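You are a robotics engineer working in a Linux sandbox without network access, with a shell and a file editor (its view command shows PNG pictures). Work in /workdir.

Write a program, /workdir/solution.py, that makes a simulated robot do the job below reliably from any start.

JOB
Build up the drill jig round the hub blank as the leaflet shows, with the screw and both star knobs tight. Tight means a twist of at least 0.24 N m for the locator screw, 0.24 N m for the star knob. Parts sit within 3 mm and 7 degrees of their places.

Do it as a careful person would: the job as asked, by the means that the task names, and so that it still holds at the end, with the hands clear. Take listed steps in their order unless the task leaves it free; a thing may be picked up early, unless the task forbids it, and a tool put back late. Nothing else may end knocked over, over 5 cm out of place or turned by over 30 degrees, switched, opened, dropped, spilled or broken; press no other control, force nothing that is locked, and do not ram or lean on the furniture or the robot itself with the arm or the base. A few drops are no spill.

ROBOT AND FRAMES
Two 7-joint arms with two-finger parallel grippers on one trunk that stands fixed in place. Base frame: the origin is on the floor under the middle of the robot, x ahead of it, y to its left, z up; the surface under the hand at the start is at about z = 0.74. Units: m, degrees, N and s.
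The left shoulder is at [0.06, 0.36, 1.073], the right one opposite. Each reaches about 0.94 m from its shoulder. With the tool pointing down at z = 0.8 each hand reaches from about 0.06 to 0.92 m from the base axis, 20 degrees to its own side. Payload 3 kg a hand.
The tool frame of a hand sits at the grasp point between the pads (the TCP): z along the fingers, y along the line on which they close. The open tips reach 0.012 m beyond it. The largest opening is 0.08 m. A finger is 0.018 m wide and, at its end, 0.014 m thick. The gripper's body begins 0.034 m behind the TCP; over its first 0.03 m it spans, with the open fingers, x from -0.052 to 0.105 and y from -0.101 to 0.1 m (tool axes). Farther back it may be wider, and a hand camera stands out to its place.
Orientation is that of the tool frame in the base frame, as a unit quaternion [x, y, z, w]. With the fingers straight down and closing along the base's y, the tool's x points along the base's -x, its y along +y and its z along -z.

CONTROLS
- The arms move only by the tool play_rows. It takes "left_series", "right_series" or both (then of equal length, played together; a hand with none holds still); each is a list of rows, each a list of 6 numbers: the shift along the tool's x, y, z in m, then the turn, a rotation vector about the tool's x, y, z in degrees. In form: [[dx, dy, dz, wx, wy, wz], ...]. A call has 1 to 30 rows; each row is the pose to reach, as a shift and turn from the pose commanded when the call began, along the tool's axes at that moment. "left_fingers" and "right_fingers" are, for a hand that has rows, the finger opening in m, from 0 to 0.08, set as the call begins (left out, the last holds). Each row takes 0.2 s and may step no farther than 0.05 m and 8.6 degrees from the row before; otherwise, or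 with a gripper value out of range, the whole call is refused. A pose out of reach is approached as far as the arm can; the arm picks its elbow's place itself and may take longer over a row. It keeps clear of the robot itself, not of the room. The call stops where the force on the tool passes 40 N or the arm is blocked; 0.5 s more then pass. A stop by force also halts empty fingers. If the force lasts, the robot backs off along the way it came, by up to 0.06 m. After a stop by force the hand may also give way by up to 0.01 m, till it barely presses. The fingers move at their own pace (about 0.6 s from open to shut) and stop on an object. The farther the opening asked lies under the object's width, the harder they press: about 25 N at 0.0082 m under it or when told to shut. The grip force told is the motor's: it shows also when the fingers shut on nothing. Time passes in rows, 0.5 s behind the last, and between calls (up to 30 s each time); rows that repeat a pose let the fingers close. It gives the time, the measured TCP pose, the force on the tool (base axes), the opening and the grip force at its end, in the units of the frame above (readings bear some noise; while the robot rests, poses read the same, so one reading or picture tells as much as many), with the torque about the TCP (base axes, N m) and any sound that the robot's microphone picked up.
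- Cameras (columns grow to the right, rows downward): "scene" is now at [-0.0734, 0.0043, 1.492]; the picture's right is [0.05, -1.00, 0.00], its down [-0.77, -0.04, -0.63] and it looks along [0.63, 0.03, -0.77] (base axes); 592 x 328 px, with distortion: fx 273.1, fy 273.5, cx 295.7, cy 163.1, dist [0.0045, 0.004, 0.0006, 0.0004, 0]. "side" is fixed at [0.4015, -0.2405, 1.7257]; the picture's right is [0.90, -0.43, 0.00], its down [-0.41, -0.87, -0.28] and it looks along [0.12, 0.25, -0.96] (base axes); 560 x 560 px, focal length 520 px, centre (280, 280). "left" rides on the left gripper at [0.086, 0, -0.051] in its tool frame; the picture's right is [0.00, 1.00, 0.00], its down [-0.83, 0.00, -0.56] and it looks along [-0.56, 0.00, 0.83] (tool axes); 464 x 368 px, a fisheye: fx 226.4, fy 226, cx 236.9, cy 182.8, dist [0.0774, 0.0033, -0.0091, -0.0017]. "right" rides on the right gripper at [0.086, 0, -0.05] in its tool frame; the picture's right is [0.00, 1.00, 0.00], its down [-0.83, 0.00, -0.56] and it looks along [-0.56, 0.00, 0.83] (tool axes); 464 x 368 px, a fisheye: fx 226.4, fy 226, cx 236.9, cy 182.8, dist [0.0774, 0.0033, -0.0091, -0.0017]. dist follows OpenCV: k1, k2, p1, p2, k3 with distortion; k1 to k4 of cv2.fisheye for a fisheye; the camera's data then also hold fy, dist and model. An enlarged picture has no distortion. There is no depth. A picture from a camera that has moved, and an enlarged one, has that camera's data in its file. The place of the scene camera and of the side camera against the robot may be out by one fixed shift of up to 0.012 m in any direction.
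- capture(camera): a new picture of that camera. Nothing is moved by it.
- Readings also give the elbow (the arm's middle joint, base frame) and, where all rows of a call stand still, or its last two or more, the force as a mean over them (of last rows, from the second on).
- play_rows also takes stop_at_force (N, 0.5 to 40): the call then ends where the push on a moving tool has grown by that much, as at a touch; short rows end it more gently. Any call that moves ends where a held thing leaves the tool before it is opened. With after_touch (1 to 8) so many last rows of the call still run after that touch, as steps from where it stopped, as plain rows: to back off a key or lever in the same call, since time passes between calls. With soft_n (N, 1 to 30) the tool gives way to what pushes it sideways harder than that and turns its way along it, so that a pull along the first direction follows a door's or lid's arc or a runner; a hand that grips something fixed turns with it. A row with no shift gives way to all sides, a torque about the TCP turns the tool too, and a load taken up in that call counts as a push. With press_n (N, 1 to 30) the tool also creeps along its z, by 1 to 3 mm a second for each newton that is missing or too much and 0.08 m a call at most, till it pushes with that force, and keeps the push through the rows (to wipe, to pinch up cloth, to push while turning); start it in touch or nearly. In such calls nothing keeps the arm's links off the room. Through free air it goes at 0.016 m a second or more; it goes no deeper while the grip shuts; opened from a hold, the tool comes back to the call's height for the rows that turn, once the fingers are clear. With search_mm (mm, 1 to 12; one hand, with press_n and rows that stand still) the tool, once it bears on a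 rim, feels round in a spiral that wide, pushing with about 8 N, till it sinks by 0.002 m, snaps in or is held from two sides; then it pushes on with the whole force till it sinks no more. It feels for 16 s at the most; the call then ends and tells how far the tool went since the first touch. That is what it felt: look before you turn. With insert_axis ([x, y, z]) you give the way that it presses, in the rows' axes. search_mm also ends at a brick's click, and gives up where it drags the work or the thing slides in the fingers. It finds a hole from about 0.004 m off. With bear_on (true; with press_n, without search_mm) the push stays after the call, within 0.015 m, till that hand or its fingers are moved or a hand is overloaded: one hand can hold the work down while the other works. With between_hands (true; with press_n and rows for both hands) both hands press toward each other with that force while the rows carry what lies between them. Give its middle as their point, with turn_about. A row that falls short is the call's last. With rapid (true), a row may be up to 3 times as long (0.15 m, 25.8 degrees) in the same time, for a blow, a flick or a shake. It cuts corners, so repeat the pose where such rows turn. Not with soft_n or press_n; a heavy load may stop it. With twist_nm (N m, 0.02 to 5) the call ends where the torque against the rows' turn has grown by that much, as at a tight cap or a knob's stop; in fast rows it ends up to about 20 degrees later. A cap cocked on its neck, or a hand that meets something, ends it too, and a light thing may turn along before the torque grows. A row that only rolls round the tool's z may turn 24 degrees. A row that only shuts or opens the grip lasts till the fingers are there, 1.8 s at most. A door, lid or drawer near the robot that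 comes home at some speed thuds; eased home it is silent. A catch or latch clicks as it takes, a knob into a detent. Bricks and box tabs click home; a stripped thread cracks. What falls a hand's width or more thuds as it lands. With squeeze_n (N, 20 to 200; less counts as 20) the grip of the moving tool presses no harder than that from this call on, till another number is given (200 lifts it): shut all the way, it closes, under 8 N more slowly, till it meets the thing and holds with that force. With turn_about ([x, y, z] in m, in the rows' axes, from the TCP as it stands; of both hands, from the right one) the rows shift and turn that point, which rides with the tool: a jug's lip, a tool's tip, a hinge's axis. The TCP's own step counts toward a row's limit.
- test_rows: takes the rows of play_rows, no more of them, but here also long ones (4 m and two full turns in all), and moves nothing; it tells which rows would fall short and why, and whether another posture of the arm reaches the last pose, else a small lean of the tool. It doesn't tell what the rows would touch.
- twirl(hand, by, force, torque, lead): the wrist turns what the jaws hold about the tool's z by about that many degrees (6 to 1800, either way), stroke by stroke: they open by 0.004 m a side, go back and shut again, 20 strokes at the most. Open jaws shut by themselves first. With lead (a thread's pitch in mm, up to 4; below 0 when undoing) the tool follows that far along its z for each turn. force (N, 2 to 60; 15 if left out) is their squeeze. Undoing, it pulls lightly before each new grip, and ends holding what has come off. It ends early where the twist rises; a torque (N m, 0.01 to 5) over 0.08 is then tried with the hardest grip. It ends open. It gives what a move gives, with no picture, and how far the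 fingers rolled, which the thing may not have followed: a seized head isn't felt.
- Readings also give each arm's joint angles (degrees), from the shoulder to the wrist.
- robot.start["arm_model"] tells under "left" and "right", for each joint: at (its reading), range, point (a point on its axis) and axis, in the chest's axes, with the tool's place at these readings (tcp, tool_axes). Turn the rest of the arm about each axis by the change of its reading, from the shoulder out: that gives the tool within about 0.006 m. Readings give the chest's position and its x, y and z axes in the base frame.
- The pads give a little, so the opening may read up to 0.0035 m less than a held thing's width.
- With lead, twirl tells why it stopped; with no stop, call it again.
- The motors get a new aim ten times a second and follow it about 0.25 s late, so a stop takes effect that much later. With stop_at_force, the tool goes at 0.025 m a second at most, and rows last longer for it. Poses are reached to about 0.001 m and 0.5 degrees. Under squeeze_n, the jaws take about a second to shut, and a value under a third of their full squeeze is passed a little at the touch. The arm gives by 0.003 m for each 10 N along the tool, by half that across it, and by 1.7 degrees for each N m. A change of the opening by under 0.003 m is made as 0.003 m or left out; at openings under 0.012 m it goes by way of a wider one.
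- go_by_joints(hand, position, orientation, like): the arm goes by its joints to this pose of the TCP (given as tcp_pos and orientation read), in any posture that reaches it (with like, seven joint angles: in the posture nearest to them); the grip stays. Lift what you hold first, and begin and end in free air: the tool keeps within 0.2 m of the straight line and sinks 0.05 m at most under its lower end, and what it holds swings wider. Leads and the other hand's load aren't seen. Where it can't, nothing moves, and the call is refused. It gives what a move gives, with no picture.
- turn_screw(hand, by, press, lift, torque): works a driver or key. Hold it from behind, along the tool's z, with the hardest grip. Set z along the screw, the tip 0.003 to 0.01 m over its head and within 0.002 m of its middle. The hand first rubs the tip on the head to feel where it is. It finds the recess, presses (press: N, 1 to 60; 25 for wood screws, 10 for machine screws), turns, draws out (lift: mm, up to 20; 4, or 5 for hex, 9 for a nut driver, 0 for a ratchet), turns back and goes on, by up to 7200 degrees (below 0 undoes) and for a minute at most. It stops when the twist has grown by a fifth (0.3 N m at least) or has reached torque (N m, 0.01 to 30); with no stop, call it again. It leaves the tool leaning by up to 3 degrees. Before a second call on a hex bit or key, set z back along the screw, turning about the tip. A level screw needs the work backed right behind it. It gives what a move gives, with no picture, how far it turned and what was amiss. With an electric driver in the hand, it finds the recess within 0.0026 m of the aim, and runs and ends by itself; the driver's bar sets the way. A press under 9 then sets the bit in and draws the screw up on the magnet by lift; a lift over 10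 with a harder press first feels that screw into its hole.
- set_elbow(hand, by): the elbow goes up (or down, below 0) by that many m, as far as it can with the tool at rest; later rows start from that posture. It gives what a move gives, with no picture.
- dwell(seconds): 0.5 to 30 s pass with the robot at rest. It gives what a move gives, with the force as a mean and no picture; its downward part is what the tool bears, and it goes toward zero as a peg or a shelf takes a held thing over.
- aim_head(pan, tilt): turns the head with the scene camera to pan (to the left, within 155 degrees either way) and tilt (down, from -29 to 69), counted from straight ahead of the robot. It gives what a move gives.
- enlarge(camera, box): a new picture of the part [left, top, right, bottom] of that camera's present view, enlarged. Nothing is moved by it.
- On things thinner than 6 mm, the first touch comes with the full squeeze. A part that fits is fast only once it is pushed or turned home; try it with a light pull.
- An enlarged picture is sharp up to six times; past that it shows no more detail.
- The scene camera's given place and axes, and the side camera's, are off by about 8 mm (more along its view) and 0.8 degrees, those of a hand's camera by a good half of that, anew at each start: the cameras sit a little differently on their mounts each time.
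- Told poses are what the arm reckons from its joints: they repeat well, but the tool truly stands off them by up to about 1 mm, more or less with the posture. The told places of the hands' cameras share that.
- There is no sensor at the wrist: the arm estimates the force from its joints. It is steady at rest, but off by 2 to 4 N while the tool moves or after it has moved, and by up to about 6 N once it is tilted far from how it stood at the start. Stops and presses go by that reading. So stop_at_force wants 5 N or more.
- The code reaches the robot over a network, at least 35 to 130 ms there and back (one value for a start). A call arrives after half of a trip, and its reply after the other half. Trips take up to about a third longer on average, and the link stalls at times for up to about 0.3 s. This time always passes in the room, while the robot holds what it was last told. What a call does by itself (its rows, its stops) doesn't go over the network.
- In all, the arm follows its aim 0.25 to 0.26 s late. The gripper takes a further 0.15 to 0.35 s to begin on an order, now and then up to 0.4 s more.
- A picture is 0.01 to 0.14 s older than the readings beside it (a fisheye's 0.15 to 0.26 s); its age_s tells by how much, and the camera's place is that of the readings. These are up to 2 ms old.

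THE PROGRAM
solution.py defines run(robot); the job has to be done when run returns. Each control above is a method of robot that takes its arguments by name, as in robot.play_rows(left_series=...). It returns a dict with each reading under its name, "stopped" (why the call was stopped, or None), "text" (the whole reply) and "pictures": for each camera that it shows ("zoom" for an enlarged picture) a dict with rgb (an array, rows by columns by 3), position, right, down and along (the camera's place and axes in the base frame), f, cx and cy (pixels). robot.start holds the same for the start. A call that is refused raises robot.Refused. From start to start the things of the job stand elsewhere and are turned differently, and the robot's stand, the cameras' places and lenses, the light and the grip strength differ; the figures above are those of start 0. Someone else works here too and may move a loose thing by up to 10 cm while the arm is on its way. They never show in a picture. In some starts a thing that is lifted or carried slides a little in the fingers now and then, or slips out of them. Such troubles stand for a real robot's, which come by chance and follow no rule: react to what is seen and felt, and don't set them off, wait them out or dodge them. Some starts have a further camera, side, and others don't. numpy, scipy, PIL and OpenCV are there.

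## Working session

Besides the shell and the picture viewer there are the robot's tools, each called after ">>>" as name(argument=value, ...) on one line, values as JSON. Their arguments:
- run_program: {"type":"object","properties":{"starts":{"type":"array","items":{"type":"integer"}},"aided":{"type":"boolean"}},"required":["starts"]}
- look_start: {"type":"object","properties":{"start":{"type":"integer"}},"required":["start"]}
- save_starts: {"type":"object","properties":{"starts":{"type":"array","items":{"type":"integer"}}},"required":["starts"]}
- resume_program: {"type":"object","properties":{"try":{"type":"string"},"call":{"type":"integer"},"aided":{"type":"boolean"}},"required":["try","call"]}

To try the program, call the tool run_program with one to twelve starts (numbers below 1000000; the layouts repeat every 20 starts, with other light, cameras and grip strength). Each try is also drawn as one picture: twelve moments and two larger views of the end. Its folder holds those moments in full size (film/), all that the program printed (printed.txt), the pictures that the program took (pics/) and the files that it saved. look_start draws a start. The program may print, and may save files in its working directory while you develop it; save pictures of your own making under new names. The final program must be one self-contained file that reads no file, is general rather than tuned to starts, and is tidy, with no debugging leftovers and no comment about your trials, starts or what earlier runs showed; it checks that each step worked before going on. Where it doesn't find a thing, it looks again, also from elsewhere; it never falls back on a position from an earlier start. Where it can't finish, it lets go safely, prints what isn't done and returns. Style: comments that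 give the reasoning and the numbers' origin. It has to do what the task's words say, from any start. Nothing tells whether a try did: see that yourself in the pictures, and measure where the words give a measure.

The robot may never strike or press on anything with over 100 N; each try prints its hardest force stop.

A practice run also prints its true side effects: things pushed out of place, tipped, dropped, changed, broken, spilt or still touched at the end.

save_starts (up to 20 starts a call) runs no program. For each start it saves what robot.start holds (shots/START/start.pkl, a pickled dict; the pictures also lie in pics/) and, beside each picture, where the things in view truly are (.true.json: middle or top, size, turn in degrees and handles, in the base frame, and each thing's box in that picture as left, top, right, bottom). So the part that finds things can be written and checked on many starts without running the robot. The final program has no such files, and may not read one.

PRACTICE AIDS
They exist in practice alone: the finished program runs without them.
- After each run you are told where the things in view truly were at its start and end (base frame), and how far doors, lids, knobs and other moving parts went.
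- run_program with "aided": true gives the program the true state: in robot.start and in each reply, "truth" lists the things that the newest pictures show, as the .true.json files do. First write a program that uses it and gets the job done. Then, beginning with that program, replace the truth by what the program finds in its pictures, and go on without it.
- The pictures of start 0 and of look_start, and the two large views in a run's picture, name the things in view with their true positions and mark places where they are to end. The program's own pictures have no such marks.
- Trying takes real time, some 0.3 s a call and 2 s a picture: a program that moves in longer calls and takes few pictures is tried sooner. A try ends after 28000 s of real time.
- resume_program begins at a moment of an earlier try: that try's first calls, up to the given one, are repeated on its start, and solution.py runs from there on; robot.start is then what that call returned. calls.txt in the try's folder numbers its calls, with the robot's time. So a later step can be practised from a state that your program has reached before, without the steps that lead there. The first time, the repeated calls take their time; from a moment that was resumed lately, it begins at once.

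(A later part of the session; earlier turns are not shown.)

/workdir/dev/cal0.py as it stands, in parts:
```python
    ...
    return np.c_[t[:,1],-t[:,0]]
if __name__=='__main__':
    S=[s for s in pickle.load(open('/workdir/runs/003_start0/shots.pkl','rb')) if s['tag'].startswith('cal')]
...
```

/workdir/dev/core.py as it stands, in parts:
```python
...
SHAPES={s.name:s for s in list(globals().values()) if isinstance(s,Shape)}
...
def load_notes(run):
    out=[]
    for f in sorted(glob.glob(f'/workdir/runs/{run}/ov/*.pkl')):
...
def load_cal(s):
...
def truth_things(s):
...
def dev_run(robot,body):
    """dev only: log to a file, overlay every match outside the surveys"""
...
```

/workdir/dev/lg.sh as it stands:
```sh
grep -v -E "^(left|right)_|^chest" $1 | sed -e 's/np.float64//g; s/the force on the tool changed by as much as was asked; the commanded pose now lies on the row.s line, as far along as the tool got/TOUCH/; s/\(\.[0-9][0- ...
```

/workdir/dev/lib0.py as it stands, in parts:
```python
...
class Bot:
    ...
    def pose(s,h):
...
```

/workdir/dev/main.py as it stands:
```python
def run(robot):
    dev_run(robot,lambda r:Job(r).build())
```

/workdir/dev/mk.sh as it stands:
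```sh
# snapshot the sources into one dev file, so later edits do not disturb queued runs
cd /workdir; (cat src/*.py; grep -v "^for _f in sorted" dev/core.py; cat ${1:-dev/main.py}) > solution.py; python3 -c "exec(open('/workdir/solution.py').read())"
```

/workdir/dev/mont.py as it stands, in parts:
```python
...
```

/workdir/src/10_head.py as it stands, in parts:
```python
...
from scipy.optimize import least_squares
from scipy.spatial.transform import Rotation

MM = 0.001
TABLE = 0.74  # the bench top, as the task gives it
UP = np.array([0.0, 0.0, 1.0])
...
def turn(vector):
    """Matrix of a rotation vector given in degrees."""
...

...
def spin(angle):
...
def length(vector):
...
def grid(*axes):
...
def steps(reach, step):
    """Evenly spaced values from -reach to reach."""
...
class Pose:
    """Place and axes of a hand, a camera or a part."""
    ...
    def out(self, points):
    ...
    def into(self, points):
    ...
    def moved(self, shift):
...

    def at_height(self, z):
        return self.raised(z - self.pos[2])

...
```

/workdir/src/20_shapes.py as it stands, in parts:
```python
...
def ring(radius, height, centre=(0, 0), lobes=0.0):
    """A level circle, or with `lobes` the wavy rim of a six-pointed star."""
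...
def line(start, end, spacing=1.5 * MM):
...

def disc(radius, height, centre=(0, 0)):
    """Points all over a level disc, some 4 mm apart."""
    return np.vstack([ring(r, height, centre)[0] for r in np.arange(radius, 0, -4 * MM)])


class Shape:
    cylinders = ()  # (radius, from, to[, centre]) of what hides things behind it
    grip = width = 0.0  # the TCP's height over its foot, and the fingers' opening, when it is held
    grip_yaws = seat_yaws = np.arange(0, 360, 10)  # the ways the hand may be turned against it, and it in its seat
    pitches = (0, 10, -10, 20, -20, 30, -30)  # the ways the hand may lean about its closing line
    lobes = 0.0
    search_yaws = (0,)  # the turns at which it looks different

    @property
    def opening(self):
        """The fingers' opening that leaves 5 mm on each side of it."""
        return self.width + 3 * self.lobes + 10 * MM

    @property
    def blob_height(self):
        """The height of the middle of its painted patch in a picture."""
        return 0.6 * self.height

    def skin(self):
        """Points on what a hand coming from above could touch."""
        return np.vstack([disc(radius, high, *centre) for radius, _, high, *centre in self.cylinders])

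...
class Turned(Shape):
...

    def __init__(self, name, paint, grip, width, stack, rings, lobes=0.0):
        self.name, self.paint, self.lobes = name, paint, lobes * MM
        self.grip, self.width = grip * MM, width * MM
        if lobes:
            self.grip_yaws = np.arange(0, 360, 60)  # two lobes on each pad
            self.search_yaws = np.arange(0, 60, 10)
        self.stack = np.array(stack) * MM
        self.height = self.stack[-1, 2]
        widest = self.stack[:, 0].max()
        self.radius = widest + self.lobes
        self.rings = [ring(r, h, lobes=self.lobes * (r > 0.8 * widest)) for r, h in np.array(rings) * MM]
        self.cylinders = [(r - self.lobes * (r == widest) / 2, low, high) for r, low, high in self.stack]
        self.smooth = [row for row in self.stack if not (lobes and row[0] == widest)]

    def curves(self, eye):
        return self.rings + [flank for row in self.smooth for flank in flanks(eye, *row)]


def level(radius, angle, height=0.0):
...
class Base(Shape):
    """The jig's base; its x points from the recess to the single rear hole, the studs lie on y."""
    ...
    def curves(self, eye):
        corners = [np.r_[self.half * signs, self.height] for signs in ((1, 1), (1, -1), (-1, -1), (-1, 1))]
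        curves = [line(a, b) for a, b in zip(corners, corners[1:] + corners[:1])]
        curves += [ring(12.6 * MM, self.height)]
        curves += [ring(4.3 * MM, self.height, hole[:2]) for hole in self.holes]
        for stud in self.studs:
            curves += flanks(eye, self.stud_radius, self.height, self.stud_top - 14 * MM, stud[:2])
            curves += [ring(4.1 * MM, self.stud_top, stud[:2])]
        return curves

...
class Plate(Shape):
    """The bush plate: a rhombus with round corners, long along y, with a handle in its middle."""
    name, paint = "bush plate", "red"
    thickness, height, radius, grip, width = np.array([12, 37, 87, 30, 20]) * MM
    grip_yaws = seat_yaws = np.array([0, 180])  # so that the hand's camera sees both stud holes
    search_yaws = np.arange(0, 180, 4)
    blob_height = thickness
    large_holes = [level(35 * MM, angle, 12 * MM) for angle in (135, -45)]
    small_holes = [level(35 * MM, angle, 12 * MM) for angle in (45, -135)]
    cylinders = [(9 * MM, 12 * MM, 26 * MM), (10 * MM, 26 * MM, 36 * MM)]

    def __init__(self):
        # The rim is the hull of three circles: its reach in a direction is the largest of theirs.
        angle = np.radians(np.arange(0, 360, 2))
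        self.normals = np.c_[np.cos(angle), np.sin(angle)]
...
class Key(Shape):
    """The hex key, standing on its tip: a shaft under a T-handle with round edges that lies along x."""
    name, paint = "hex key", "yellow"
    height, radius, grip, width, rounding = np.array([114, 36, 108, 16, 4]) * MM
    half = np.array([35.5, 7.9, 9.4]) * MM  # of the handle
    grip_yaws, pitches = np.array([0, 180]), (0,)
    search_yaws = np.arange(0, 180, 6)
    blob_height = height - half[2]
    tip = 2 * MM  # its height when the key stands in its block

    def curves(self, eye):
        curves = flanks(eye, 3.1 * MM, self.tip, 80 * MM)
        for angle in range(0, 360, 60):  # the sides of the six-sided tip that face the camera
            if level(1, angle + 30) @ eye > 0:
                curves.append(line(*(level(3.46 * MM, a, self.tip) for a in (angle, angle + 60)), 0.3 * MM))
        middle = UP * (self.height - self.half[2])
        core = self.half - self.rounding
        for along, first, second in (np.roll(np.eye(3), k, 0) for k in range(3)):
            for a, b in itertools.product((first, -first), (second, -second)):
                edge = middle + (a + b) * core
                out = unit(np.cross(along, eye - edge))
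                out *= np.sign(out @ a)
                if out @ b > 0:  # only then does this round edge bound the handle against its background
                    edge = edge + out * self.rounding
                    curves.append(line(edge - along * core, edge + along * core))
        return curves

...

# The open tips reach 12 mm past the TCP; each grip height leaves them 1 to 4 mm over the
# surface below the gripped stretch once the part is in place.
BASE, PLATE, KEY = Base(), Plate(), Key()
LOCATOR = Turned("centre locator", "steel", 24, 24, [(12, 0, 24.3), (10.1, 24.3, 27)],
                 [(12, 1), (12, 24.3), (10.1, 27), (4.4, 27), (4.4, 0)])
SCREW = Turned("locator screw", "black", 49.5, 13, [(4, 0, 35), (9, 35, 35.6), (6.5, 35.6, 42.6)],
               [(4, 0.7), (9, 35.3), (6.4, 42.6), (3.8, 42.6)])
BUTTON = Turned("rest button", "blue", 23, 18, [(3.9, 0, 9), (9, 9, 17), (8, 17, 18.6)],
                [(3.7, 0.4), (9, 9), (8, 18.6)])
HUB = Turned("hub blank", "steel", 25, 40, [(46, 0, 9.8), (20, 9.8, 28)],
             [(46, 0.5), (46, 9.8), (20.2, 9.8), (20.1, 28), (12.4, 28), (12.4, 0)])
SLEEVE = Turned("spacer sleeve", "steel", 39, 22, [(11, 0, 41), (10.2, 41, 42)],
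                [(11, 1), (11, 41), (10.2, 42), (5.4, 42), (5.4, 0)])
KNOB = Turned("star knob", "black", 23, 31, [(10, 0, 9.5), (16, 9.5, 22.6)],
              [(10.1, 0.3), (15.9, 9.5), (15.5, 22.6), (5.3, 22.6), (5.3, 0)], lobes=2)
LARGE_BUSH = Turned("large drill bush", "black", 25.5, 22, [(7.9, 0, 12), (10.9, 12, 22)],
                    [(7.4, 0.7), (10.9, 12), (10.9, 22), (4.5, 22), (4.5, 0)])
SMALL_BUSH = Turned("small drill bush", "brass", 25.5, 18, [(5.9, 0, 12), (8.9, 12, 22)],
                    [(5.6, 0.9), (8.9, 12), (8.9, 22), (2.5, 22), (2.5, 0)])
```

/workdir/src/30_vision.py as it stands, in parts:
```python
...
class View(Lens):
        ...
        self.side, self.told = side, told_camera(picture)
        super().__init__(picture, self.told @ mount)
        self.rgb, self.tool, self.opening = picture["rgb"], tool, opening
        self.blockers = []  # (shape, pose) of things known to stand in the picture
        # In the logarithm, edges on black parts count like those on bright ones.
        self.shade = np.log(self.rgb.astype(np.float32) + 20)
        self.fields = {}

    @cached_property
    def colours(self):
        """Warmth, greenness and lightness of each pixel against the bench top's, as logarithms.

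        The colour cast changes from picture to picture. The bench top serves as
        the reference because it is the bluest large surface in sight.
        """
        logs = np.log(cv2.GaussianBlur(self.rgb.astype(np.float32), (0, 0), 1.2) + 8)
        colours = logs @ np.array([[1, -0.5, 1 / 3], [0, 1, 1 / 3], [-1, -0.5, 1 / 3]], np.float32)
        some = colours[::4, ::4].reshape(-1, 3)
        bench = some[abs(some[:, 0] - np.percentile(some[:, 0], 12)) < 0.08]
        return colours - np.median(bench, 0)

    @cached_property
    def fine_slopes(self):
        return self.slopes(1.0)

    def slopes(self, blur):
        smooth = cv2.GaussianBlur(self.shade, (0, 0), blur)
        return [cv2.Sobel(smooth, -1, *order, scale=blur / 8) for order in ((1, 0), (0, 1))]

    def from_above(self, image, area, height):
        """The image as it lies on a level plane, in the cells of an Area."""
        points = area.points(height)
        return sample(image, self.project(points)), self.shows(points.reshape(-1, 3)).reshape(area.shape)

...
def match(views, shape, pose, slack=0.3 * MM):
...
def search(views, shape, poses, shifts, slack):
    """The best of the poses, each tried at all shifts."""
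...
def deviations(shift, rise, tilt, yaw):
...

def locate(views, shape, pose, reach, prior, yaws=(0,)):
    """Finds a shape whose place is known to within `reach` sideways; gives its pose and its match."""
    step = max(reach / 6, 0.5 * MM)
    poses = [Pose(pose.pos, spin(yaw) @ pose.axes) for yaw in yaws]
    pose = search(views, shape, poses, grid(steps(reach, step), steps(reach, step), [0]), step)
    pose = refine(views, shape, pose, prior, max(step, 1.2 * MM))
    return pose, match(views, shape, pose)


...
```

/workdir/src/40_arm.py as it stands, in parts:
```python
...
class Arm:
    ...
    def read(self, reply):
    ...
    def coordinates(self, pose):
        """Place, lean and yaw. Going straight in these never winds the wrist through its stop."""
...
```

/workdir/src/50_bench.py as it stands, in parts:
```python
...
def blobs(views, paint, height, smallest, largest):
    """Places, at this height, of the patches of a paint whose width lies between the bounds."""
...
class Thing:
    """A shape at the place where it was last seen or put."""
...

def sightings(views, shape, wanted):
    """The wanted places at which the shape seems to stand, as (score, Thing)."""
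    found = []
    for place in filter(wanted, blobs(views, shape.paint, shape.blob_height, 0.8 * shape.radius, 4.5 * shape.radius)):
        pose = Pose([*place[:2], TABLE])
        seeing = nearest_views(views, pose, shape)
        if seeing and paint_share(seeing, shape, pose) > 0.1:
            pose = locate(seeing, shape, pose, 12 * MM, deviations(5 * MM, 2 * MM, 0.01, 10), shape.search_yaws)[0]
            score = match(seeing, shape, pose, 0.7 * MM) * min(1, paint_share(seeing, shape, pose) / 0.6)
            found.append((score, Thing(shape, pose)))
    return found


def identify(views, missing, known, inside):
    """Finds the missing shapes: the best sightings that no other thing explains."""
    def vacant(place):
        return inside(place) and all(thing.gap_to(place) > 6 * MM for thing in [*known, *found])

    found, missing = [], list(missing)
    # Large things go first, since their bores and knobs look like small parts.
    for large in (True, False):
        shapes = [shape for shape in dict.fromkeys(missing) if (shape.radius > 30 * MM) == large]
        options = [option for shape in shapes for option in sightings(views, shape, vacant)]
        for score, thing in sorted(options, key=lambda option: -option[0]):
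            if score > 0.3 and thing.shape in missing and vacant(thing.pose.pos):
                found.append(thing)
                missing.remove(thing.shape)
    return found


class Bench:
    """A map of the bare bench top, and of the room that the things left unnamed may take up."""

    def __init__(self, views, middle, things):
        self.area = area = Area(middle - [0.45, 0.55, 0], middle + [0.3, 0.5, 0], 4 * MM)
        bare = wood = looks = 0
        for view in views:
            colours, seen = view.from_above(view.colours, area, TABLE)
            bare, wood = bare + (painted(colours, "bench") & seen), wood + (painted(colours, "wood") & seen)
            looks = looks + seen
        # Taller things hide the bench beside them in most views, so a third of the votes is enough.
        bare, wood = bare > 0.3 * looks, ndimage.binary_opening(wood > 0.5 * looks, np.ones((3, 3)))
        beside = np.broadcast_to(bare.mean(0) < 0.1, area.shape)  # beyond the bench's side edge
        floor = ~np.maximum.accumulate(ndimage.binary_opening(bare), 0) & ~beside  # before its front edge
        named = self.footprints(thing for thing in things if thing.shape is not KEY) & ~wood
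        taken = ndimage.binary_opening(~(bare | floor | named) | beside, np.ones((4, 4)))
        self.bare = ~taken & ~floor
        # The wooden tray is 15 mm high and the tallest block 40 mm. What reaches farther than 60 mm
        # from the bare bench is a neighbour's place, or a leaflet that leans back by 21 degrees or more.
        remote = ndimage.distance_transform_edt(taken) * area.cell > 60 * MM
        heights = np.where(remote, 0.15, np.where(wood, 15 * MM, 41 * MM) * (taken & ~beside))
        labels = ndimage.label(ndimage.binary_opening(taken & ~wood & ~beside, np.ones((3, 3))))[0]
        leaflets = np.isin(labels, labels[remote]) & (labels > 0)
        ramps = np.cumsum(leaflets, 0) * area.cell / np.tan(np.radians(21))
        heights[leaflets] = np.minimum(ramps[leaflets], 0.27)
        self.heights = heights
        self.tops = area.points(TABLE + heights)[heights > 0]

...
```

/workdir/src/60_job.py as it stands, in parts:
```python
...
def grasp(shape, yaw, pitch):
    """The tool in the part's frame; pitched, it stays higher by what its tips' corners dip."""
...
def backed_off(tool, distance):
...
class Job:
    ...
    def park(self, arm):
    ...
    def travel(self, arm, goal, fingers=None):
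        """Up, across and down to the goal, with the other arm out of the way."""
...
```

View /tmp/m.png

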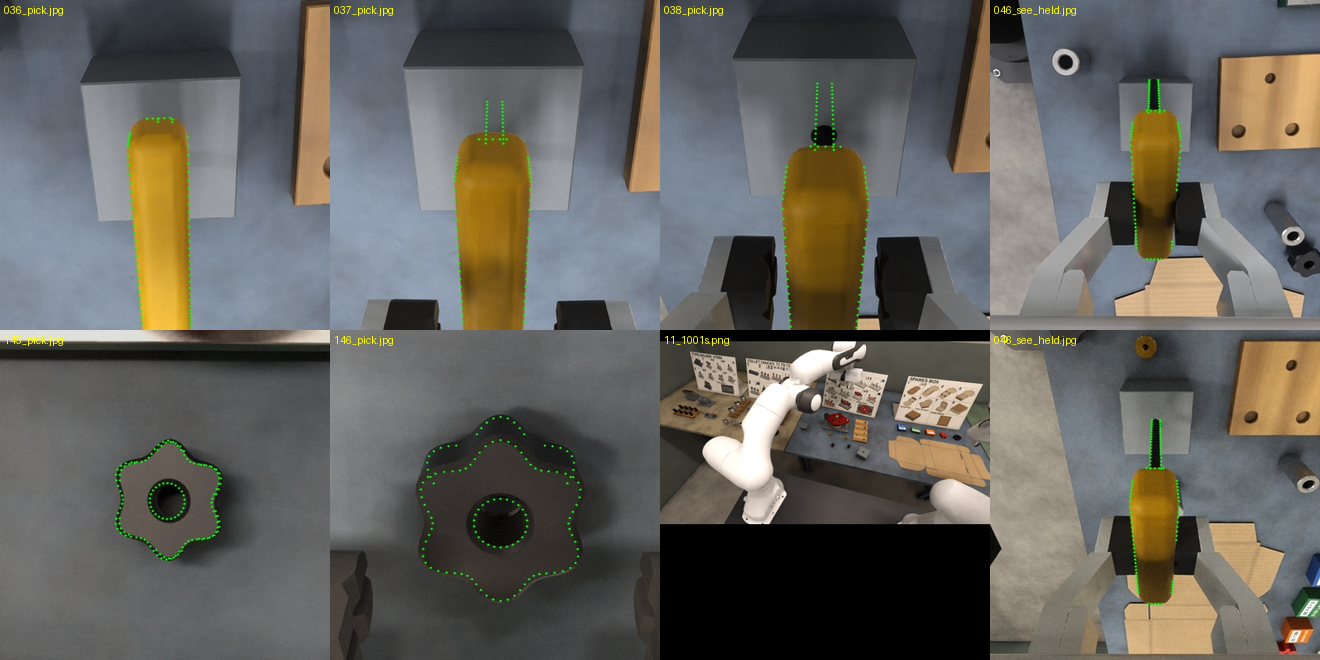

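```bash
cd /workdir && sh dev/lg.sh runs/010_start216/log.txt 260 | grep -n -B12 -A3 "yaw -181" | cut -c1-250; for s in 200 201 205 216; do grep -h -E "pick fit" runs/010_start$s/log.txt | awk '{print $4}' | sort -n | head -9 | tr '\n' ' '; echo; done; cat runs/010_start216/printed.txt | head; python3 - <<'E'
import pickle,numpy as np
d=pickle.load(open('/workdir/shots/0/start.pkl','rb'))
print(d.keys())
import pprint; pprint.pprint(d['arm_model']['left'])
E
```

```text
236-   twirl [0.5842 0.1833 0.8374] [0.02, 0.09, -0.15]
237-   turned to [0.9463 0.2792 1.593 ]
238-   [143] see_jig fit 0.82 [([0.582, 0.1086, 0.8012], (0.1))]
239-   [144] check_seat fit 0.56 [([0.582, 0.1816, 0.8132], (49.1))]
240-   seat [0.0584 1.0403 0.021 ] 0.2 0.56
241-== star knob
242-   pick left cost 9.1 at [0.683  0.1032 0.7391] yaw 0 pitch 20
243-   [145] pick fit 0.68 [([0.6829, 0.1031, 0.7391], (-0.9))]
244-   [146] pick fit 0.28 [([0.6849, 0.1036, 0.7366], (-1.0))]
245-trouble: the star knob is not where it was
246-   identified [('small dri', 0.484, 0.025, 0.739), ('large dri', 0.407, 0.1, 0.738), ('small dri', 0.489, 0.138, 0.739), ('star knob', 0.682, 0.103, 0.742), ('large dri', 0.421, -0.002, 0.74)]
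247-found 5 of 6 loose things
248:   pick left cost 6.9 at [0.6819 0.1026 0.7423] yaw -181 pitch 10
249-Traceback (most recent call last):
250-  File "solution.py", line 1425, in dev_run
251-    try: body(robot)
0.02 0.39 0.41 0.43 0.43 0.44 0.45 0.46 0.46 
0.00 0.08 0.09 0.10 0.11 0.36 0.37 0.39 0.40 
0.18 0.20 0.34 0.36 0.37 0.39 0.39 0.41 0.41 
0.28 0.38 0.44 0.48 0.49 0.51 0.51 0.51 0.52 
trouble: the star knob is not where it was
Traceback (most recent call last):

dict_keys(['stopped', 'text', 't', 'left_tcp_pos', 'left_orientation', 'left_force', 'left_wrist_torque', 'left_width', 'left_finger_force', 'left_joint angles', 'left_elbow', 'right_tcp_pos', 'right_orientation', 'right_force', 'right_wrist_torque', 'right_width', 'right_finger_force', 'right_joint angles', 'right_elbow', 'chest position', 'chest axes', 'head pan, tilt', 'pictures', 'arm_model'])
{'at': [16.27, -4.19, 6.93, 137.52, 0.76, 46.76, 22.8],
 'axis': [[0.0, 0.0, -1.0],
          [0.2802, 0.9599, 0.0],
          [0.0701, -0.0205, -0.9973],
          [0.3937, 0.9192, 0.0088],
          [-0.6706, 0.2807, 0.6867],
          [0.3854, 0.9227, -0.0008],
          [0.0023, -0.0001, 1.0]],
 'point': [[0.06, 0.36, 0.0],
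           [0.06, 0.36, 0.0],
           [0.0379, 0.3665, 0.3152],
           [0.1135, 0.334, 0.3211],
           [0.4229, 0.2034, 0.1174],
           [0.4229, 0.2034, 0.1174],
           [0.5038, 0.1695, 0.0102]],
 'range': [[-164.0, 164.0],
           [-99.0, 99.0],
           [-164.0, 164.0],
           [6.0, 174.0],
           [-164.0, 164.0],
           [-33.0, 179.0],
           [-209.0, 119.0]],
 'slides': [False, False, False, False, False, False, False],
 'tcp': [0.5036, 0.1696, -0.0898],
 'tool_axes': [[-1.0, -0.0022, 0.0023],
               [-0.0022, 1.0, 0.0001],
               [-0.0023, 0.0001, -1.0]]}
```

```bash
cd /workdir && grep -n -B3 -A3 -E "pick fit 0\.(18|20|34)" runs/010_start205/log.txt | sed 's/np.float64//g' | cut -c1-200; f=$(grep -h -E "pick fit 0\.(18|20|34)" runs/010_start205/log.txt | sed 's/.*\[\([0-9]*\)\] pick.*/\1/'); l=""; for n in $f; do l="$l runs/010_start205/ov/$(printf %03d $n)_pick.jpg"; done; python3 dev/mont.py 3 400 $l
```

```text
230-   seat [-0.1261 -0.0174  0.1458] 0.9 0.44
231-== star knob
232-   pick left cost 1.3 at [ 0.3856 -0.1051  0.7393] yaw -21 pitch 0
233:   [135] pick fit 0.34 [([0.3867, -0.1048, 0.7393], (42.7))]
234-trouble: the star knob is not where it was
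235-   identified [('small dri', 0.445, -0.124, 0.74), ('large dri', 0.404, 0.028, 0.74), ('large dri', 0.688, -0.257, 0.738), ('small dri', 0.571, 0.145, 0.74), ('star knob', 0.384, -0.105, 0.741)]
236-found 5 of 6 loose things
--
318-   pick right cost 0.1 at [ 0.4454 -0.1239  0.7397] yaw 80 pitch 0
319-   [180] pick fit 0.75 [([0.4457, -0.1245, 0.7397], (0.0))]
320-   [181] pick fit 0.64 [([0.4457, -0.1238, 0.7387], (0.0))]
321:   [182] pick fit 0.18 [([0.4461, -0.1234, 0.7389], (0.0))]
322-trouble: the small drill bush is not where it was
323-   identified [('small dri', 0.445, -0.124, 0.739)]
324-found 1 of 2 loose things
325-   pick right cost 0.1 at [ 0.4455 -0.1238  0.7388] yaw 80 pitch 0
326-   [183] pick fit 0.75 [([0.4459, -0.1237, 0.7388], (0.0))]
327-   [184] pick fit 0.63 [([0.4459, -0.1231, 0.7387], (0.0))]
328:   [185] pick fit 0.20 [([0.446, -0.1243, 0.7397], (0.0))]
329-   [186] see_held fit 0.59 [([0.6107, -0.0149, 0.8696], (0.3))]
330-   [187] see_held fit 0.59 [([0.6107, -0.0148, 0.8696], (0.3))]
331-   held [ 0.5315 -0.3333 25.6156] 0.2 0.59 | slid [ 0.4962 -0.2762 25.6285] 0.1 0.59 was [ 0.4765  0.     25.5814] 0.0168
```

View /tmp/m.png

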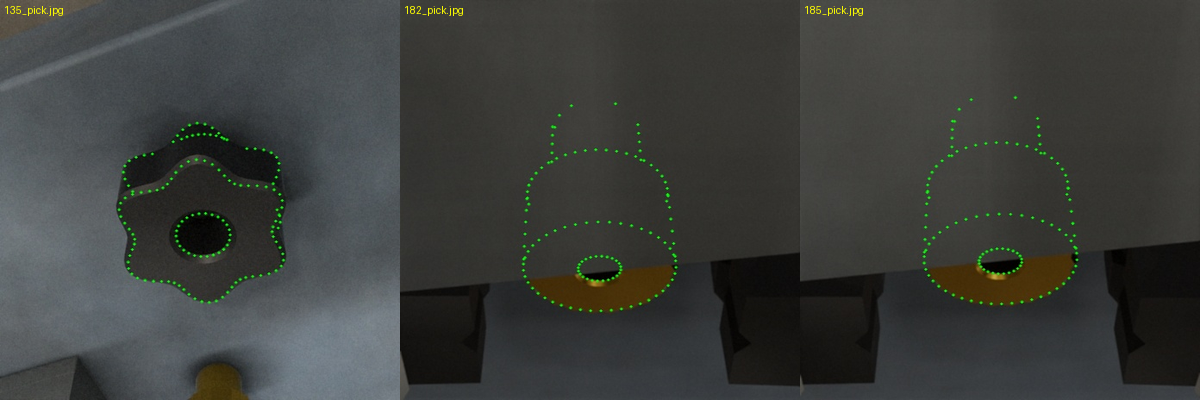

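```bash
cd /workdir && cat > /tmp/e1.py <<'E'
def run(robot):
    def body(r):
        s0=pickle.load(open('/workdir/shots/16/start.pkl','rb'))
        now=r.start; print(now.keys())
        r.start={**s0,**{k:v for k,v in now.items() if k!='pictures'}}
        job=Job(r); L,R=job.arms
        for a in job.arms: print(a.side,a.pose.pos,a.joints,a.coordinates(a.pose))
        p0=Arm.play
        def play(self,poses,fingers=None,**o):
            for k in range(0,len(poses),3):
                rep=p0(self,poses[k:k+3],fingers,**o)
                print(self.side,'want',self.coordinates(poses[k:k+3][-1]).round(3),'got',self.coordinates(self.pose).round(3),self.joints,rep['stopped'])
            return rep
        Arm.play=play
        part=Pose([0.6819,0.1026,0.7423],spin(-1))
        for yaw,pitch in ((180,10),(180,-10)):
            print('====',yaw,pitch)
            job.travel(L,backed_off(part@grasp(KNOB,yaw,pitch),0.12))
            job.park(L)
    dev_run(robot,body)
E
sh dev/mk.sh /tmp/e1.py
```

```text
(no output)
```

>>> resume_program(try="010_start216", call=359)

```text
start 216: the program ran to its end; ended at 995 s after 6 calls; force stops 0; side effects: jig key on the floor; picture: runs/011_start216/film.png
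truly, at the start (base frame, m): jig base middle [0.585, 0.11, 0.783], turned -90.0 degrees; centre locator middle [0.52, 0.24, 0.753], turned 84.0 degrees; rest button middle [0.682, -0.154, 0.749], turned 28.0 degrees; rest button middle [0.49, 0.087, 0.749], turned 10.0 degrees; rest button middle [0.571, 0.289, 0.749], turned -114.0 degrees; hub blank middle [0.701, 0.337, 0.754], turned -170.0 degrees; bush plate middle [0.391, 0.286, 0.759], turned -89.0 degrees; spacer sleeve middle [0.539, -0.168, 0.761], turned -113.0 degrees; spacer sleeve middle [0.587, -0.224, 0.761], turned 101.0 degrees; large drill bush middle [0.421, -0.002, 0.751], turned -115.0 degrees; large drill bush middle [0.406, 0.098, 0.751], turned 159.0 degrees; small drill bush middle [0.484, 0.024, 0.751], turned 32.0 degrees; small drill bush middle [0.489, 0.136, 0.751], turned 50.0 degrees; locator screw middle [0.481, 0.233, 0.761], turned -75.0 degrees; star knob middle [0.684, 0.103, 0.751], turned -1.0 degrees; star knob middle [0.352, 0.1, 0.751], turned 31.0 degrees
truly, at the end (base frame, m): jig base middle [0.584, 0.11, 0.783], turned -90.0 degrees; centre locator middle [0.584, 0.11, 0.77], turned 54.0 degrees; rest button middle [0.566, 0.141, 0.76], turned 87.0 degrees; rest button middle [0.566, 0.079, 0.76], turned 130.0 degrees; rest button middle [0.62, 0.11, 0.76], turned 118.0 degrees; hub blank middle [0.583, 0.11, 0.784], turned 180.0 degrees; bush plate middle [0.584, 0.11, 0.82], turned -90.0 degrees; spacer sleeve middle [0.584, 0.183, 0.781], turned -83.0 degrees; spacer sleeve middle [0.585, 0.038, 0.781], turned -27.0 degrees; large drill bush middle [0.421, -0.002, 0.751], turned -115.0 degrees; large drill bush middle [0.406, 0.098, 0.751], turned 159.0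 degrees; small drill bush middle [0.484, 0.024, 0.751], turned 32.0 degrees; small drill bush middle [0.489, 0.136, 0.751], turned 50.0 degrees; locator screw middle [0.584, 0.11, 0.77], turned -82.0 degrees; star knob middle [0.684, 0.103, 0.751], turned -1.0 degrees; star knob middle [0.583, 0.182, 0.825], turned -74.0 degrees
Traceback (most recent call last):
```

```bash
cd /workdir; cat runs/011_start216/log.txt | cut -c1-250
```

```text
dict_keys(['stopped', 'text', 't', 'left_tcp_pos', 'left_orientation', 'left_force', 'left_wrist_torque', 'left_width', 'left_finger_force', 'left_joint angles', 'left_elbow', 'right_tcp_pos', 'right_orientation', 'right_force', 'right_wrist_torque',
left [0.7428 0.1064 0.9627] [ 15.9  66.3   9.3  27.2  -1.9 105.1  19.6] [ 0.7428  0.1064  0.9627  0.3326 19.4676  0.     -1.2796]
right [ 0.3305 -0.2014  0.9855] [ -5.8 -44.8  39.6 164.8  32.4  57.3   5.5] [ 0.3305 -0.2014  0.9855  0.1145  0.1147  0.      0.1146]
==== 180 10
right want [ 0.337 -0.304  1.008  0.075  0.075  0.     0.075] got [ 0.337 -0.304  1.008  0.344  0.115  0.     0.229] [-13.3 -51.1  26.4 168.2  23.6  62.   -7.8] None
right want [ 0.346 -0.432  1.035  0.026  0.026  0.     0.026] got [ 0.345 -0.432  1.036 -0.    -0.229  0.    -0.229] [-27.2 -47.6  13.  164.4  10.9  62.7 -23.1] None
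right want [ 0.35 -0.5   1.05  0.    0.    0.   -0.  ] got [ 0.35  -0.5    1.05  -0.115 -0.229  0.    -0.229] [-33.9 -41.2   7.8 159.1   5.8  61.7 -30.5] None
left want [ 0.751  0.106  0.985  0.333 19.468  0.    -1.28 ] got [ 0.743  0.107  0.965  0.331 19.335  0.    -1.278] [ 16.1  65.8   8.6  27.8  -1.4 105.1  19.5] None
left want [  0.741   0.106   0.985   0.286  16.748   0.    -17.869] got [ 0.742  0.108  0.968  0.505 19.332  0.    -1.627] [ 16.1  65.7   8.6  27.5  -1.5 105.5  19. ] None
Traceback (most recent call last):
  File "solution.py", line 1429, in dev_run
    try: body(robot)
         ~~~~^^^^^^^
  File "solution.py", line 1451, in body
    job.travel(L,backed_off(part@grasp(KNOB,yaw,pitch),0.12))
    ~~~~~~~~~~^^^^^^^^^^^^^^^^^^^^^^^^^^^^^^^^^^^^^^^^^^^^^^^
  File "solution.py", line 1007, in travel
    arm.move(overhead(arm.aim), overhead(goal), goal, rest=1, fingers=fingers)
    ~~~~~~~~^^^^^^^^^^^^^^^^^^^^^^^^^^^^^^^^^^^^^^^^^^^^^^^^^^^^^^^^^^^^^^^^^^
  File "solution.py", line 735, in move
    stopped = self.go(*goals, **options)
  File "solution.py", line 727, in go
    stopped = self.play(poses[:count], fingers, **options)["stopped"]
              ~~~~~~~~~^^^^^^^^^^^^^^^^^^^^^^^^^^^^^^^^^^^
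  File "solution.py", line 1444, in play
    rep=p0(self,poses[k:k+3],fingers,**o)
  File "solution.py", line 684, in play
    reply = self.read(self.robot.play_rows(**options))
                      ~~~~~~~~~~~~~~~~~~~~^^^^^^^^^^^
  File "solution.py", line 1390, in f
    t=time.time(); rep=getattr(s.r,n)(**k); e=s.T.setdefault(n,[0,0]); e[0]+=1; e[1]+=time.time()-t
                       ~~~~~~~~~~~~~~^^^^^
Refused: row 1 steps farther than a row can; nothing moved
real 5.0516722202301025 {'play_rows': [5, 4.82070517539978]}
```

```bash
cd /workdir && cp -r src /tmp/src_v010 && python3 - <<'E'
import re
p='src/20_shapes.py'; s=open(p).read()

s=s.replace('''def disc(radius, height, centre=(0, 0)):''','''def rectangle(half, height):
    corners = [np.r_[half * signs, height] for signs in ((1, 1), (1, -1), (-1, -1), (-1, 1))]
    return [line(a, b) for a, b in zip(corners, corners[1:] + corners[:1])]


def disc(radius, height, centre=(0, 0)):''')

s=s.replace('''    search_yaws = (0,)  # the turns at which it looks different

''','''    search_yaws = (0,)  # the turns at which it looks different
    profile = ()  # (half width, height) of its corners as seen along x, if it can fall over

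''')
s=s.replace('''    def skin(self):
        """Points on what a hand coming from above could touch."""''','''    @cached_property
    def rests(self):
        """The poses in which it can rest on a level, upright first, with its patch over the origin.

        It rests on a side of its profile's convex hull; one under 5 mm long hardly holds it.
        """
        rests = [Pose(np.zeros(3))]
        if len(self.profile):
            corners = np.vstack([self.profile, self.profile * [-1, 1]])
            hull = ConvexHull(corners)
            for (a, b), (across, up, offset) in zip(corners[hull.simplices], hull.equations):
                if length(a - b) > 5 * MM and across < 0.01 and up > -0.99:
                    axes = turn([np.degrees(np.arccos(-up)), 0, 0])
                    rests.append(Pose([0, -axes[1, 2] * self.blob_height, -offset], axes))
        return rests

    def skin(self):
        """Points on what a hand coming from above could touch."""''')

s=s.replace('''            self.search_yaws = np.arange(0, 60, 10)
''','''            self.search_yaws = steps(30, 5)
''')
s=s.replace('''        self.smooth = [row for row in self.stack if not (lobes and row[0] == widest)]
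''','''        self.smooth = [row for row in self.stack if not (lobes and row[0] == widest)]
        self.profile = np.vstack([self.stack[:, [0, 1]], self.stack[:, [0, 2]]])
        # A fallen part is taken by its lowest cylinder, which leaves its usual grip free for the other hand.
        self.stem_width = 2 * self.stack[0, 0]
        self.stem_end = min(self.grip - 15.5 * MM, self.stack[0, 2] - 2 * MM)
''')
s=s.replace('''        corners = [np.r_[self.half * signs, self.height] for signs in ((1, 1), (1, -1), (-1, -1), (-1, 1))]
        curves = [line(a, b) for a, b in zip(corners, corners[1:] + corners[:1])]
        curves += [ring(12.6 * MM, self.height)]
''','''        curves = rectangle(self.half, self.height) + [ring(12.6 * MM, self.height)]
''')
s=s.replace("    search_yaws = np.arange(0, 180, 4)\n","    search_yaws = steps(90, 4)\n")
s=s.replace('''    height, radius, grip, width, rounding = np.array([114, 36, 108, 16, 4]) * MM
    half = np.array([35.5, 7.9, 9.4]) * MM  # of the handle
    grip_yaws, pitches = np.array([0, 180]), (0,)
    search_yaws = np.arange(0, 180, 6)
    blob_height = height - half[2]
    tip = 2 * MM  # its height when the key stands in its block
''','''    height, radius, grip, width, rounding = np.array([114, 37, 102, 16, 4]) * MM
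    half = np.array([36.75, 8, 9.4]) * MM  # of the handle
    tip = 3 * MM  # its height when the key stands in its block
    grip_yaws, pitches = np.array([0, 180]), (0,)
    search_yaws = steps(90, 6)
    blob_height = height - half[2]
    profile = np.array([(3, 3), (8, 99), (8, 102)]) * MM  # fallen, it lies on its tip and its handle's side
    stem_width, stem_end = np.array([6, 78]) * MM
''')
s=s.replace("for a in (angle, angle + 60)), 0.3 * MM))","for a in (angle, angle + 60)), 0.6 * MM))")
s=s.replace('''# The open tips reach 12 mm''','''class Block(Shape):
    """The square block in whose middle the key stands."""
    name = "key's block"
    half, height = np.array([30, 30]) * MM, 40 * MM
    search_yaws = steps(45, 3)

    def curves(self, eye):
        return rectangle(self.half, self.height)


# The open tips reach 12 mm''')
s=s.replace("BASE, PLATE, KEY = Base(), Plate(), Key()","BASE, PLATE, KEY, BLOCK = Base(), Plate(), Key(), Block()")
open(p,'w').write(s)
p='src/10_head.py'; s=open(p).read()
s=s.replace("from scipy.spatial.transform","from scipy.spatial import ConvexHull\nfrom scipy.spatial.transform")
open(p,'w').write(s)
E
cat > /tmp/t.py <<'E'
exec(open('/workdir/dev/core.py').read())
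for s in SHAPES.values(): print(s.name,[(round(r.tilt),(r.pos/MM).round(1).tolist()) for r in s.rests])
for run in ('010_start200','010_start201','010_start205','010_start216'):
    N=[v for v in load_notes(run) if v.tag=='pick' and v.things[0].shape is KEY][:3]
    key=N[-1].things[0]
    for v in N: v.blockers=[key]
    res=[]
    for h in (29,29.5,30,30.5,31):
        BLOCK.half=np.array([h,h])*MM
        p,f=locate(N,BLOCK,key.pose,4*MM,deviations(3*MM,3*MM,0.01,5),BLOCK.search_yaws)
        res.append((h,round(f,2),(key.pose.into(p.pos)/MM).round(1).tolist(),round(p.yaw-key.pose.yaw,1),round(p.pos[2],4)))
    print(run,*res,sep='\n  ')
T=pickle.load(open('/workdir/alltruth.pkl','rb'))
print([t for t in T[12] if t['name']=='rest button'])
E
python3 /tmp/t.py
```

```text
jig base [(0, [0.0, 0.0, 0.0])]
bush plate [(0, [0.0, 0.0, 0.0])]
hex key [(0, [0.0, 0.0, 0.0]), (87, [0.0, 104.5, 2.8]), (180, [0.0, 0.0, 102.0])]
key's block [(0, [0.0, 0.0, 0.0])]
centre locator [(0, [0.0, 0.0, 0.0]), (180, [0.0, 0.0, 27.0]), (90, [0.0, 16.2, 12.0])]
locator screw [(0, [0.0, 0.0, 0.0]), (82, [0.0, 25.3, 4.0]), (180, [0.0, 0.0, 42.6]), (110, [0.0, 24.1, 20.4])]
rest button [(0, [0.0, 0.0, 0.0]), (180, [0.0, 0.0, 18.6]), (60, [0.0, 9.7, 3.4]), (90, [0.0, 11.2, 9.0])]
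hub blank [(0, [0.0, 0.0, 0.0]), (180, [0.0, 0.0, 28.0]), (90, [0.0, 16.8, 46.0]), (145, [0.0, 9.6, 34.4])]
spacer sleeve [(0, [0.0, 0.0, 0.0]), (90, [0.0, 25.2, 11.0]), (180, [0.0, 0.0, 42.0])]
star knob [(0, [0.0, 0.0, 0.0]), (90, [0.0, 13.6, 16.0]), (180, [0.0, 0.0, 22.6]), (58, [0.0, 11.5, 8.5])]
large drill bush [(0, [0.0, 0.0, 0.0]), (76, [0.0, 12.8, 7.7]), (90, [0.0, 13.2, 10.9]), (180, [0.0, 0.0, 22.0])]
small drill bush [(0, [0.0, 0.0, 0.0]), (76, [0.0, 12.8, 5.7]), (90, [0.0, 13.2, 8.9]), (180, [0.0, 0.0, 22.0])]
010_start200
  (29, np.float64(0.56), [2.2, 0.4, 4.8], np.float64(0.0), np.float64(0.7428))
  (29.5, np.float64(0.58), [0.9, 0.5, 2.7], np.float64(0.1), np.float64(0.7407))
  (30, np.float64(0.57), [-0.6, 0.5, 0.1], np.float64(0.1), np.float64(0.7381))
  (30.5, np.float64(0.55), [-2.5, 0.6, -2.9], np.float64(0.1), np.float64(0.735))
  (31, np.float64(0.4), [-0.6, 2.0, 2.8], np.float64(0.0), np.float64(0.7408))
010_start201
  (29, np.float64(0.39), [1.7, -0.8, 2.6], np.float64(0.3), np.float64(0.7415))
  (29.5, np.float64(0.58), [0.5, -0.2, 3.4], np.float64(0.3), np.float64(0.7423))
  (30, np.float64(0.51), [-0.9, -0.3, 0.8], np.float64(0.2), np.float64(0.7396))
  (30.5, np.float64(0.49), [-2.1, -0.3, -1.9], np.float64(0.2), np.float64(0.737))
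  (31, np.float64(0.42), [-2.0, 0.2, -1.6], np.float64(0.2), np.float64(0.7372))
010_start205
  (29, np.float64(0.4), [2.5, -1.0, 3.1], np.float64(0.4), np.float64(0.7416))
  (29.5, np.float64(0.58), [2.5, -0.2, 4.7], np.float64(0.6), np.float64(0.7432))
  (30, np.float64(0.58), [1.3, -0.2, 2.8], np.float64(0.5), np.float64(0.7413))
  (30.5, np.float64(0.48), [0.0, -0.1, 0.4], np.float64(0.5), np.float64(0.7389))
  (31, np.float64(0.44), [-2.2, -0.0, -2.1], np.float64(0.7), np.float64(0.7364))
010_start216
  (29, np.float64(0.5), [0.9, 0.0, 3.9], np.float64(-0.1), np.float64(0.7424))
  (29.5, np.float64(0.56), [0.1, 0.3, 3.0], np.float64(-0.1), np.float64(0.7414))
  (30, np.float64(0.54), [-1.1, 0.4, 1.0], np.float64(-0.1), np.float64(0.7395))
  (30.5, np.float64(0.55), [-1.3, 0.3, -0.7], np.float64(-0.2), np.float64(0.7378))
  (31, np.float64(0.49), [-2.8, 0.3, -3.0], np.float64(-0.3), np.float64(0.7355))
[{'name': 'rest button', 'centre': [0.724, -0.245, 0.755], 'size': [0.018, 0.018, 0.019], 'yaw': -141.0, 'tilt': 0, 'foot_top_z': [0.746, 0.765], 'box': [49, 198, 60, 209]}, {'name': 'rest button', 'centre': [0.776, -0.191, 0.749], 'size': [0.018, 0.018, 0.019], 'yaw': -78.0, 'tilt': 90, 'foot_top_z': [0.736, 0.761], 'box': [85, 217, 96, 228]}, {'name': 'rest button', 'centre': [0.761, -0.37, 0.749], 'size': [0.018, 0.018, 0.019], 'yaw': 115.0, 'tilt': 0, 'foot_top_z': [0.74, 0.759], 'box': [20, 207, 29, 217]}]
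```

```bash
cd /workdir && python3 - <<'E'
def sub(p,*pairs):
    s=open(p).read()
    for a,b in pairs:
        assert s.count(a)==1,(p,a,s.count(a))
        s=s.replace(a,b)
    open(p,'w').write(s)
sub('src/10_head.py',("from scipy.spatial import ConvexHull\n",""),
('''    def at_height(self, z):''','''    def spun(self, angle, point=(0, 0, 0)):
        """Turned about the vertical through a point of its own."""
        pivot = self.out(point)
        return Pose(pivot + spin(angle) @ (self.pos - pivot), spin(angle) @ self.axes)

    def at_height(self, z):'''))
s=open('src/20_shapes.py').read()
a=s.index("    @cached_property\n    def rests"); b=s.index("    def skin(self):\n        \"\"\"Points on what")
s=s[:a]+'''    @cached_property
    def rests(self):
        """The poses in which it can rest on a level, upright first, with its patch over the origin."""
        rests = [Pose(np.zeros(3))]
        for axes in (turn([tilt, 0, 0]) for tilt in self.tilts):
            depth = (self.profile @ [axes[2, 1], -axes[2, 2]]).max()
            rests.append(Pose([0, -axes[1, 2] * self.blob_height, depth], axes))
        return rests

    def looks(self, pose):
        """The turns about the vertical at which it looks different when it rests like this."""
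        return np.arange(0, 360, 10) if 30 < pose.tilt < 150 else self.search_yaws

'''+s[b:]
open('src/20_shapes.py','w').write(s)
sub('src/20_shapes.py',
("    profile = ()  # (half width, height) of its corners as seen along x, if it can fall over\n",
 "    tilts = ()  # how it may lie when it has fallen: on a side of the convex hull of its `profile`\n"),
("stack, rings, lobes=0.0):\n        self.name, self.paint, self.lobes = name, paint, lobes * MM",
 "stack, rings, tilts=(), lobes=0.0):\n        self.name, self.paint, self.tilts, self.lobes = name, paint, tilts, lobes * MM"),
("    profile = np.array([(3, 3), (8, 99), (8, 102)]) * MM  # fallen, it lies on its tip and its handle's side\n",
 "    tilts, profile = (87,), np.array([(3, 3), (8, 99)]) * MM\n"),
("(4.4, 27), (4.4, 0)])","(4.4, 27), (4.4, 0)], (90, 180))"),
("(3.8, 42.6)])","(3.8, 42.6)], (82, 110, 180))"),
("(8, 18.6)])","(8, 18.6)], (60, 90, 180))"),
("(5.4, 0)])","(5.4, 0)], (90,))"),
("(5.3, 0)], lobes=2)","(5.3, 0)], (58, 90, 180), lobes=2)"),
("(4.5, 0)])","(4.5, 0)], (76, 90, 180))"),
("(2.5, 0)])","(2.5, 0)], (76, 90, 180))"))
sub('src/30_vision.py',
('''def locate(views, shape, pose, reach, prior, yaws=(0,)):
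    """Finds a shape whose place is known to within `reach` sideways; gives its pose and its match."""
    step = max(reach / 6, 0.5 * MM)
    poses = [Pose(pose.pos, spin(yaw) @ pose.axes) for yaw in yaws]
    pose = search(views, shape, poses, grid(steps(reach, step), steps(reach, step), [0]), step)
''','''def locate(views, shape, pose, reach, prior, yaws=(0,), plane=np.eye(3)):
    """Finds a shape whose place is known to within `reach` in a plane; gives its pose and its match."""
    step = np.clip(reach / 6, 0.5 * MM, 4 * MM)
    poses = [pose.spun(yaw, UP * shape.blob_height) for yaw in yaws]
    pose = search(views, shape, poses, grid(steps(reach, step), steps(reach, step), [0]) @ plane.T, step)
'''))
sub('src/50_bench.py',
('''def sightings(views, shape, wanted):
    """The wanted places at which the shape seems to stand, as (score, Thing)."""
    found = []
    for place in filter(wanted, blobs(views, shape.paint, shape.blob_height, 0.8 * shape.radius, 4.5 * shape.radius)):
        pose = Pose([*place[:2], TABLE])
''','''def sightings(views, shape, rest, wanted):
    """The wanted places at which the shape seems to rest in this way, as (score, Thing)."""
    found, height = [], rest.out(UP * shape.blob_height)[2]
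    for place in filter(wanted, blobs(views, shape.paint, height, 0.8 * shape.radius, 4.5 * shape.radius)):
        pose = rest.moved([*place[:2], TABLE])
'''),
("deviations(5 * MM, 2 * MM, 0.01, 10), shape.search_yaws)[0]","deviations(5 * MM, 2 * MM, 0.01, 10), shape.looks(rest))[0]"),
('''    found, missing = [], list(missing)
    # Large things go first, since their bores and knobs look like small parts.
    for large in (True, False):
        shapes = [shape for shape in dict.fromkeys(missing) if (shape.radius > 30 * MM) == large]
        options = [option for shape in shapes for option in sightings(views, shape, vacant)]
        for score, thing in sorted(options, key=lambda option: -option[0]):
            if score > 0.3 and thing.shape in missing and vacant(thing.pose.pos):
                found.append(thing)
                missing.remove(thing.shape)
    return found
''','''    found, missing = [], list(missing)
    # Large things go first, since their bores and knobs look like small parts.
    for large in (True, False):
        options = []
        # What does not plainly stand upright may have fallen over.
        for rests, least in ((slice(1), 0.5), (slice(1, None), 0.3)):
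            options += [option for shape in dict.fromkeys(missing) if (shape.radius > 30 * MM) == large
                        for rest in shape.rests[rests] for option in sightings(views, shape, rest, vacant)]
            for score, thing in sorted(options, key=lambda option: -option[0]):
                if score > least and thing.shape in missing and vacant(thing.middle):
                    thing.score = score
                    found.append(thing)
                    missing.remove(thing.shape)
    return found
'''),
("        self.heights = heights\n",""))
E
cat > /tmp/idall.py <<'E'
exec(open('/workdir/dev/core.py').read())
import time
from multiprocessing import Pool
ALL=[KEY,LOCATOR,SCREW,BUTTON,BUTTON,BUTTON,HUB,SLEEVE,SLEEVE,PLATE,KNOB,KNOB,LARGE_BUSH,LARGE_BUSH,SMALL_BUSH,SMALL_BUSH]
def one(s):
    V,jig=load_cal(s); V=[v for v in V if 'survey' in v.tag or 'wide' in v.tag] or V
    t=time.time()
    inside=lambda p:-0.35<(p-jig.pos)[0]<0.27 and -0.48<(p-jig.pos)[1]<0.4
    F=identify(V,ALL,[Thing(BASE,jig)],inside)
    T=truth_things(s); out=[]
    for f in F:
        d=min([length((f.middle-x.pose.pos)[:2]) for x in T if x.shape is f.shape],default=0)
        if f.score<0.55 or f.pose.tilt>5 or d>5*MM: out.append((f.shape.name,round(f.score,2),round(f.pose.tilt),round(d/MM,1)))
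    return s,len(V),len(F),round(time.time()-t),out
if __name__=='__main__':
    V,_=load_cal(0); print([v.tag for v in V])
    with Pool(4) as p:
        for r in p.imap(one,range(20)): print(str(r).replace('np.float64',''))
    print(np.array([load_cal(s)[1].pos for s in range(20)]).round(3).T)
E
nproc; OMP_NUM_THREADS=1 OPENBLAS_NUM_THREADS=1 python3 /tmp/idall.py
```

```text
2
['lookout', 'left cal', 'left cal', 'left cal', 'left cal', 'left cal', 'left cal', 'left survey', 'left survey', 'left survey', 'left survey', 'left survey', 'left survey', 'right cal', 'right cal', 'right cal', 'right cal', 'right cal', 'right cal', 'right survey', 'right survey', 'right survey', 'right survey', 'right survey', 'right survey']
(0, 12, 16, 41, [])
(1, 12, 16, 40, [('hex key', (0.55), 0, 0.0)])
(2, 12, 16, 44, [('hex key', (0.5), 0, 0.0)])
(3, 12, 16, 80, [('bush plate', (0.54), 0, (1.9)), ('hub blank', (0.49), 0, (4.2)), ('hex key', (0.47), 0, 0.0), ('large drill bush', (0.53), 0, (2.5)), ('locator screw', (0.52), 0, (3.3)), ('spacer sleeve', (0.43), 0, (4.2)), ('centre locator', (0.41), 0, (4.6))])
(4, 12, 16, 44, [('hex key', (0.36), 0, 0.0)])
(5, 12, 16, 48, [('hub blank', (0.54), 0, (1.0)), ('small drill bush', (0.44), 0, (1.6))])
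(6, 12, 16, 40, [('hex key', (0.38), 0, 0.0)])
(7, 12, 16, 45, [])
(8, 12, 16, 42, [])
(9, 12, 16, 45, [('spacer sleeve', (0.54), 0, (1.6))])
(10, 12, 16, 47, [('hex key', (0.55), 0, 0.0)])
(11, 12, 16, 49, [('hex key', (0.51), 0, 0.0)])
(12, 12, 16, 71, [('rest button', (0.59), 60, (6.7)), ('centre locator', (0.43), 0, (0.2))])
(13, 12, 16, 44, [('hex key', (0.51), 0, 0.0)])
(14, 12, 16, 63, [('centre locator', (0.5), 0, (0.9))])
(15, 12, 16, 34, [])
(16, 12, 16, 43, [])
(17, 12, 16, 41, [('hex key', (0.52), 0, 0.0)])
(18, 12, 16, 52, [('hex key', (0.46), 0, 0.0), ('star knob', (0.47), 0, (1.0))])
(19, 12, 16, 31, [])
[[ 0.635  0.685  0.685  0.634  0.535  0.636  0.635  0.534  0.534  0.535  0.535  0.635  0.686  0.534  0.535  0.586  0.584  0.584  0.635  0.634]
 [ 0.01   0.011 -0.04   0.061 -0.09   0.01   0.06   0.01  -0.04   0.01   0.109  0.01  -0.04   0.061 -0.04   0.01   0.11   0.059  0.01   0.061]
 [ 0.74   0.741  0.74   0.74   0.74   0.739  0.741  0.739  0.74   0.739  0.738  0.739  0.74   0.74   0.74   0.74   0.74   0.739  0.74   0.74 ]]
```

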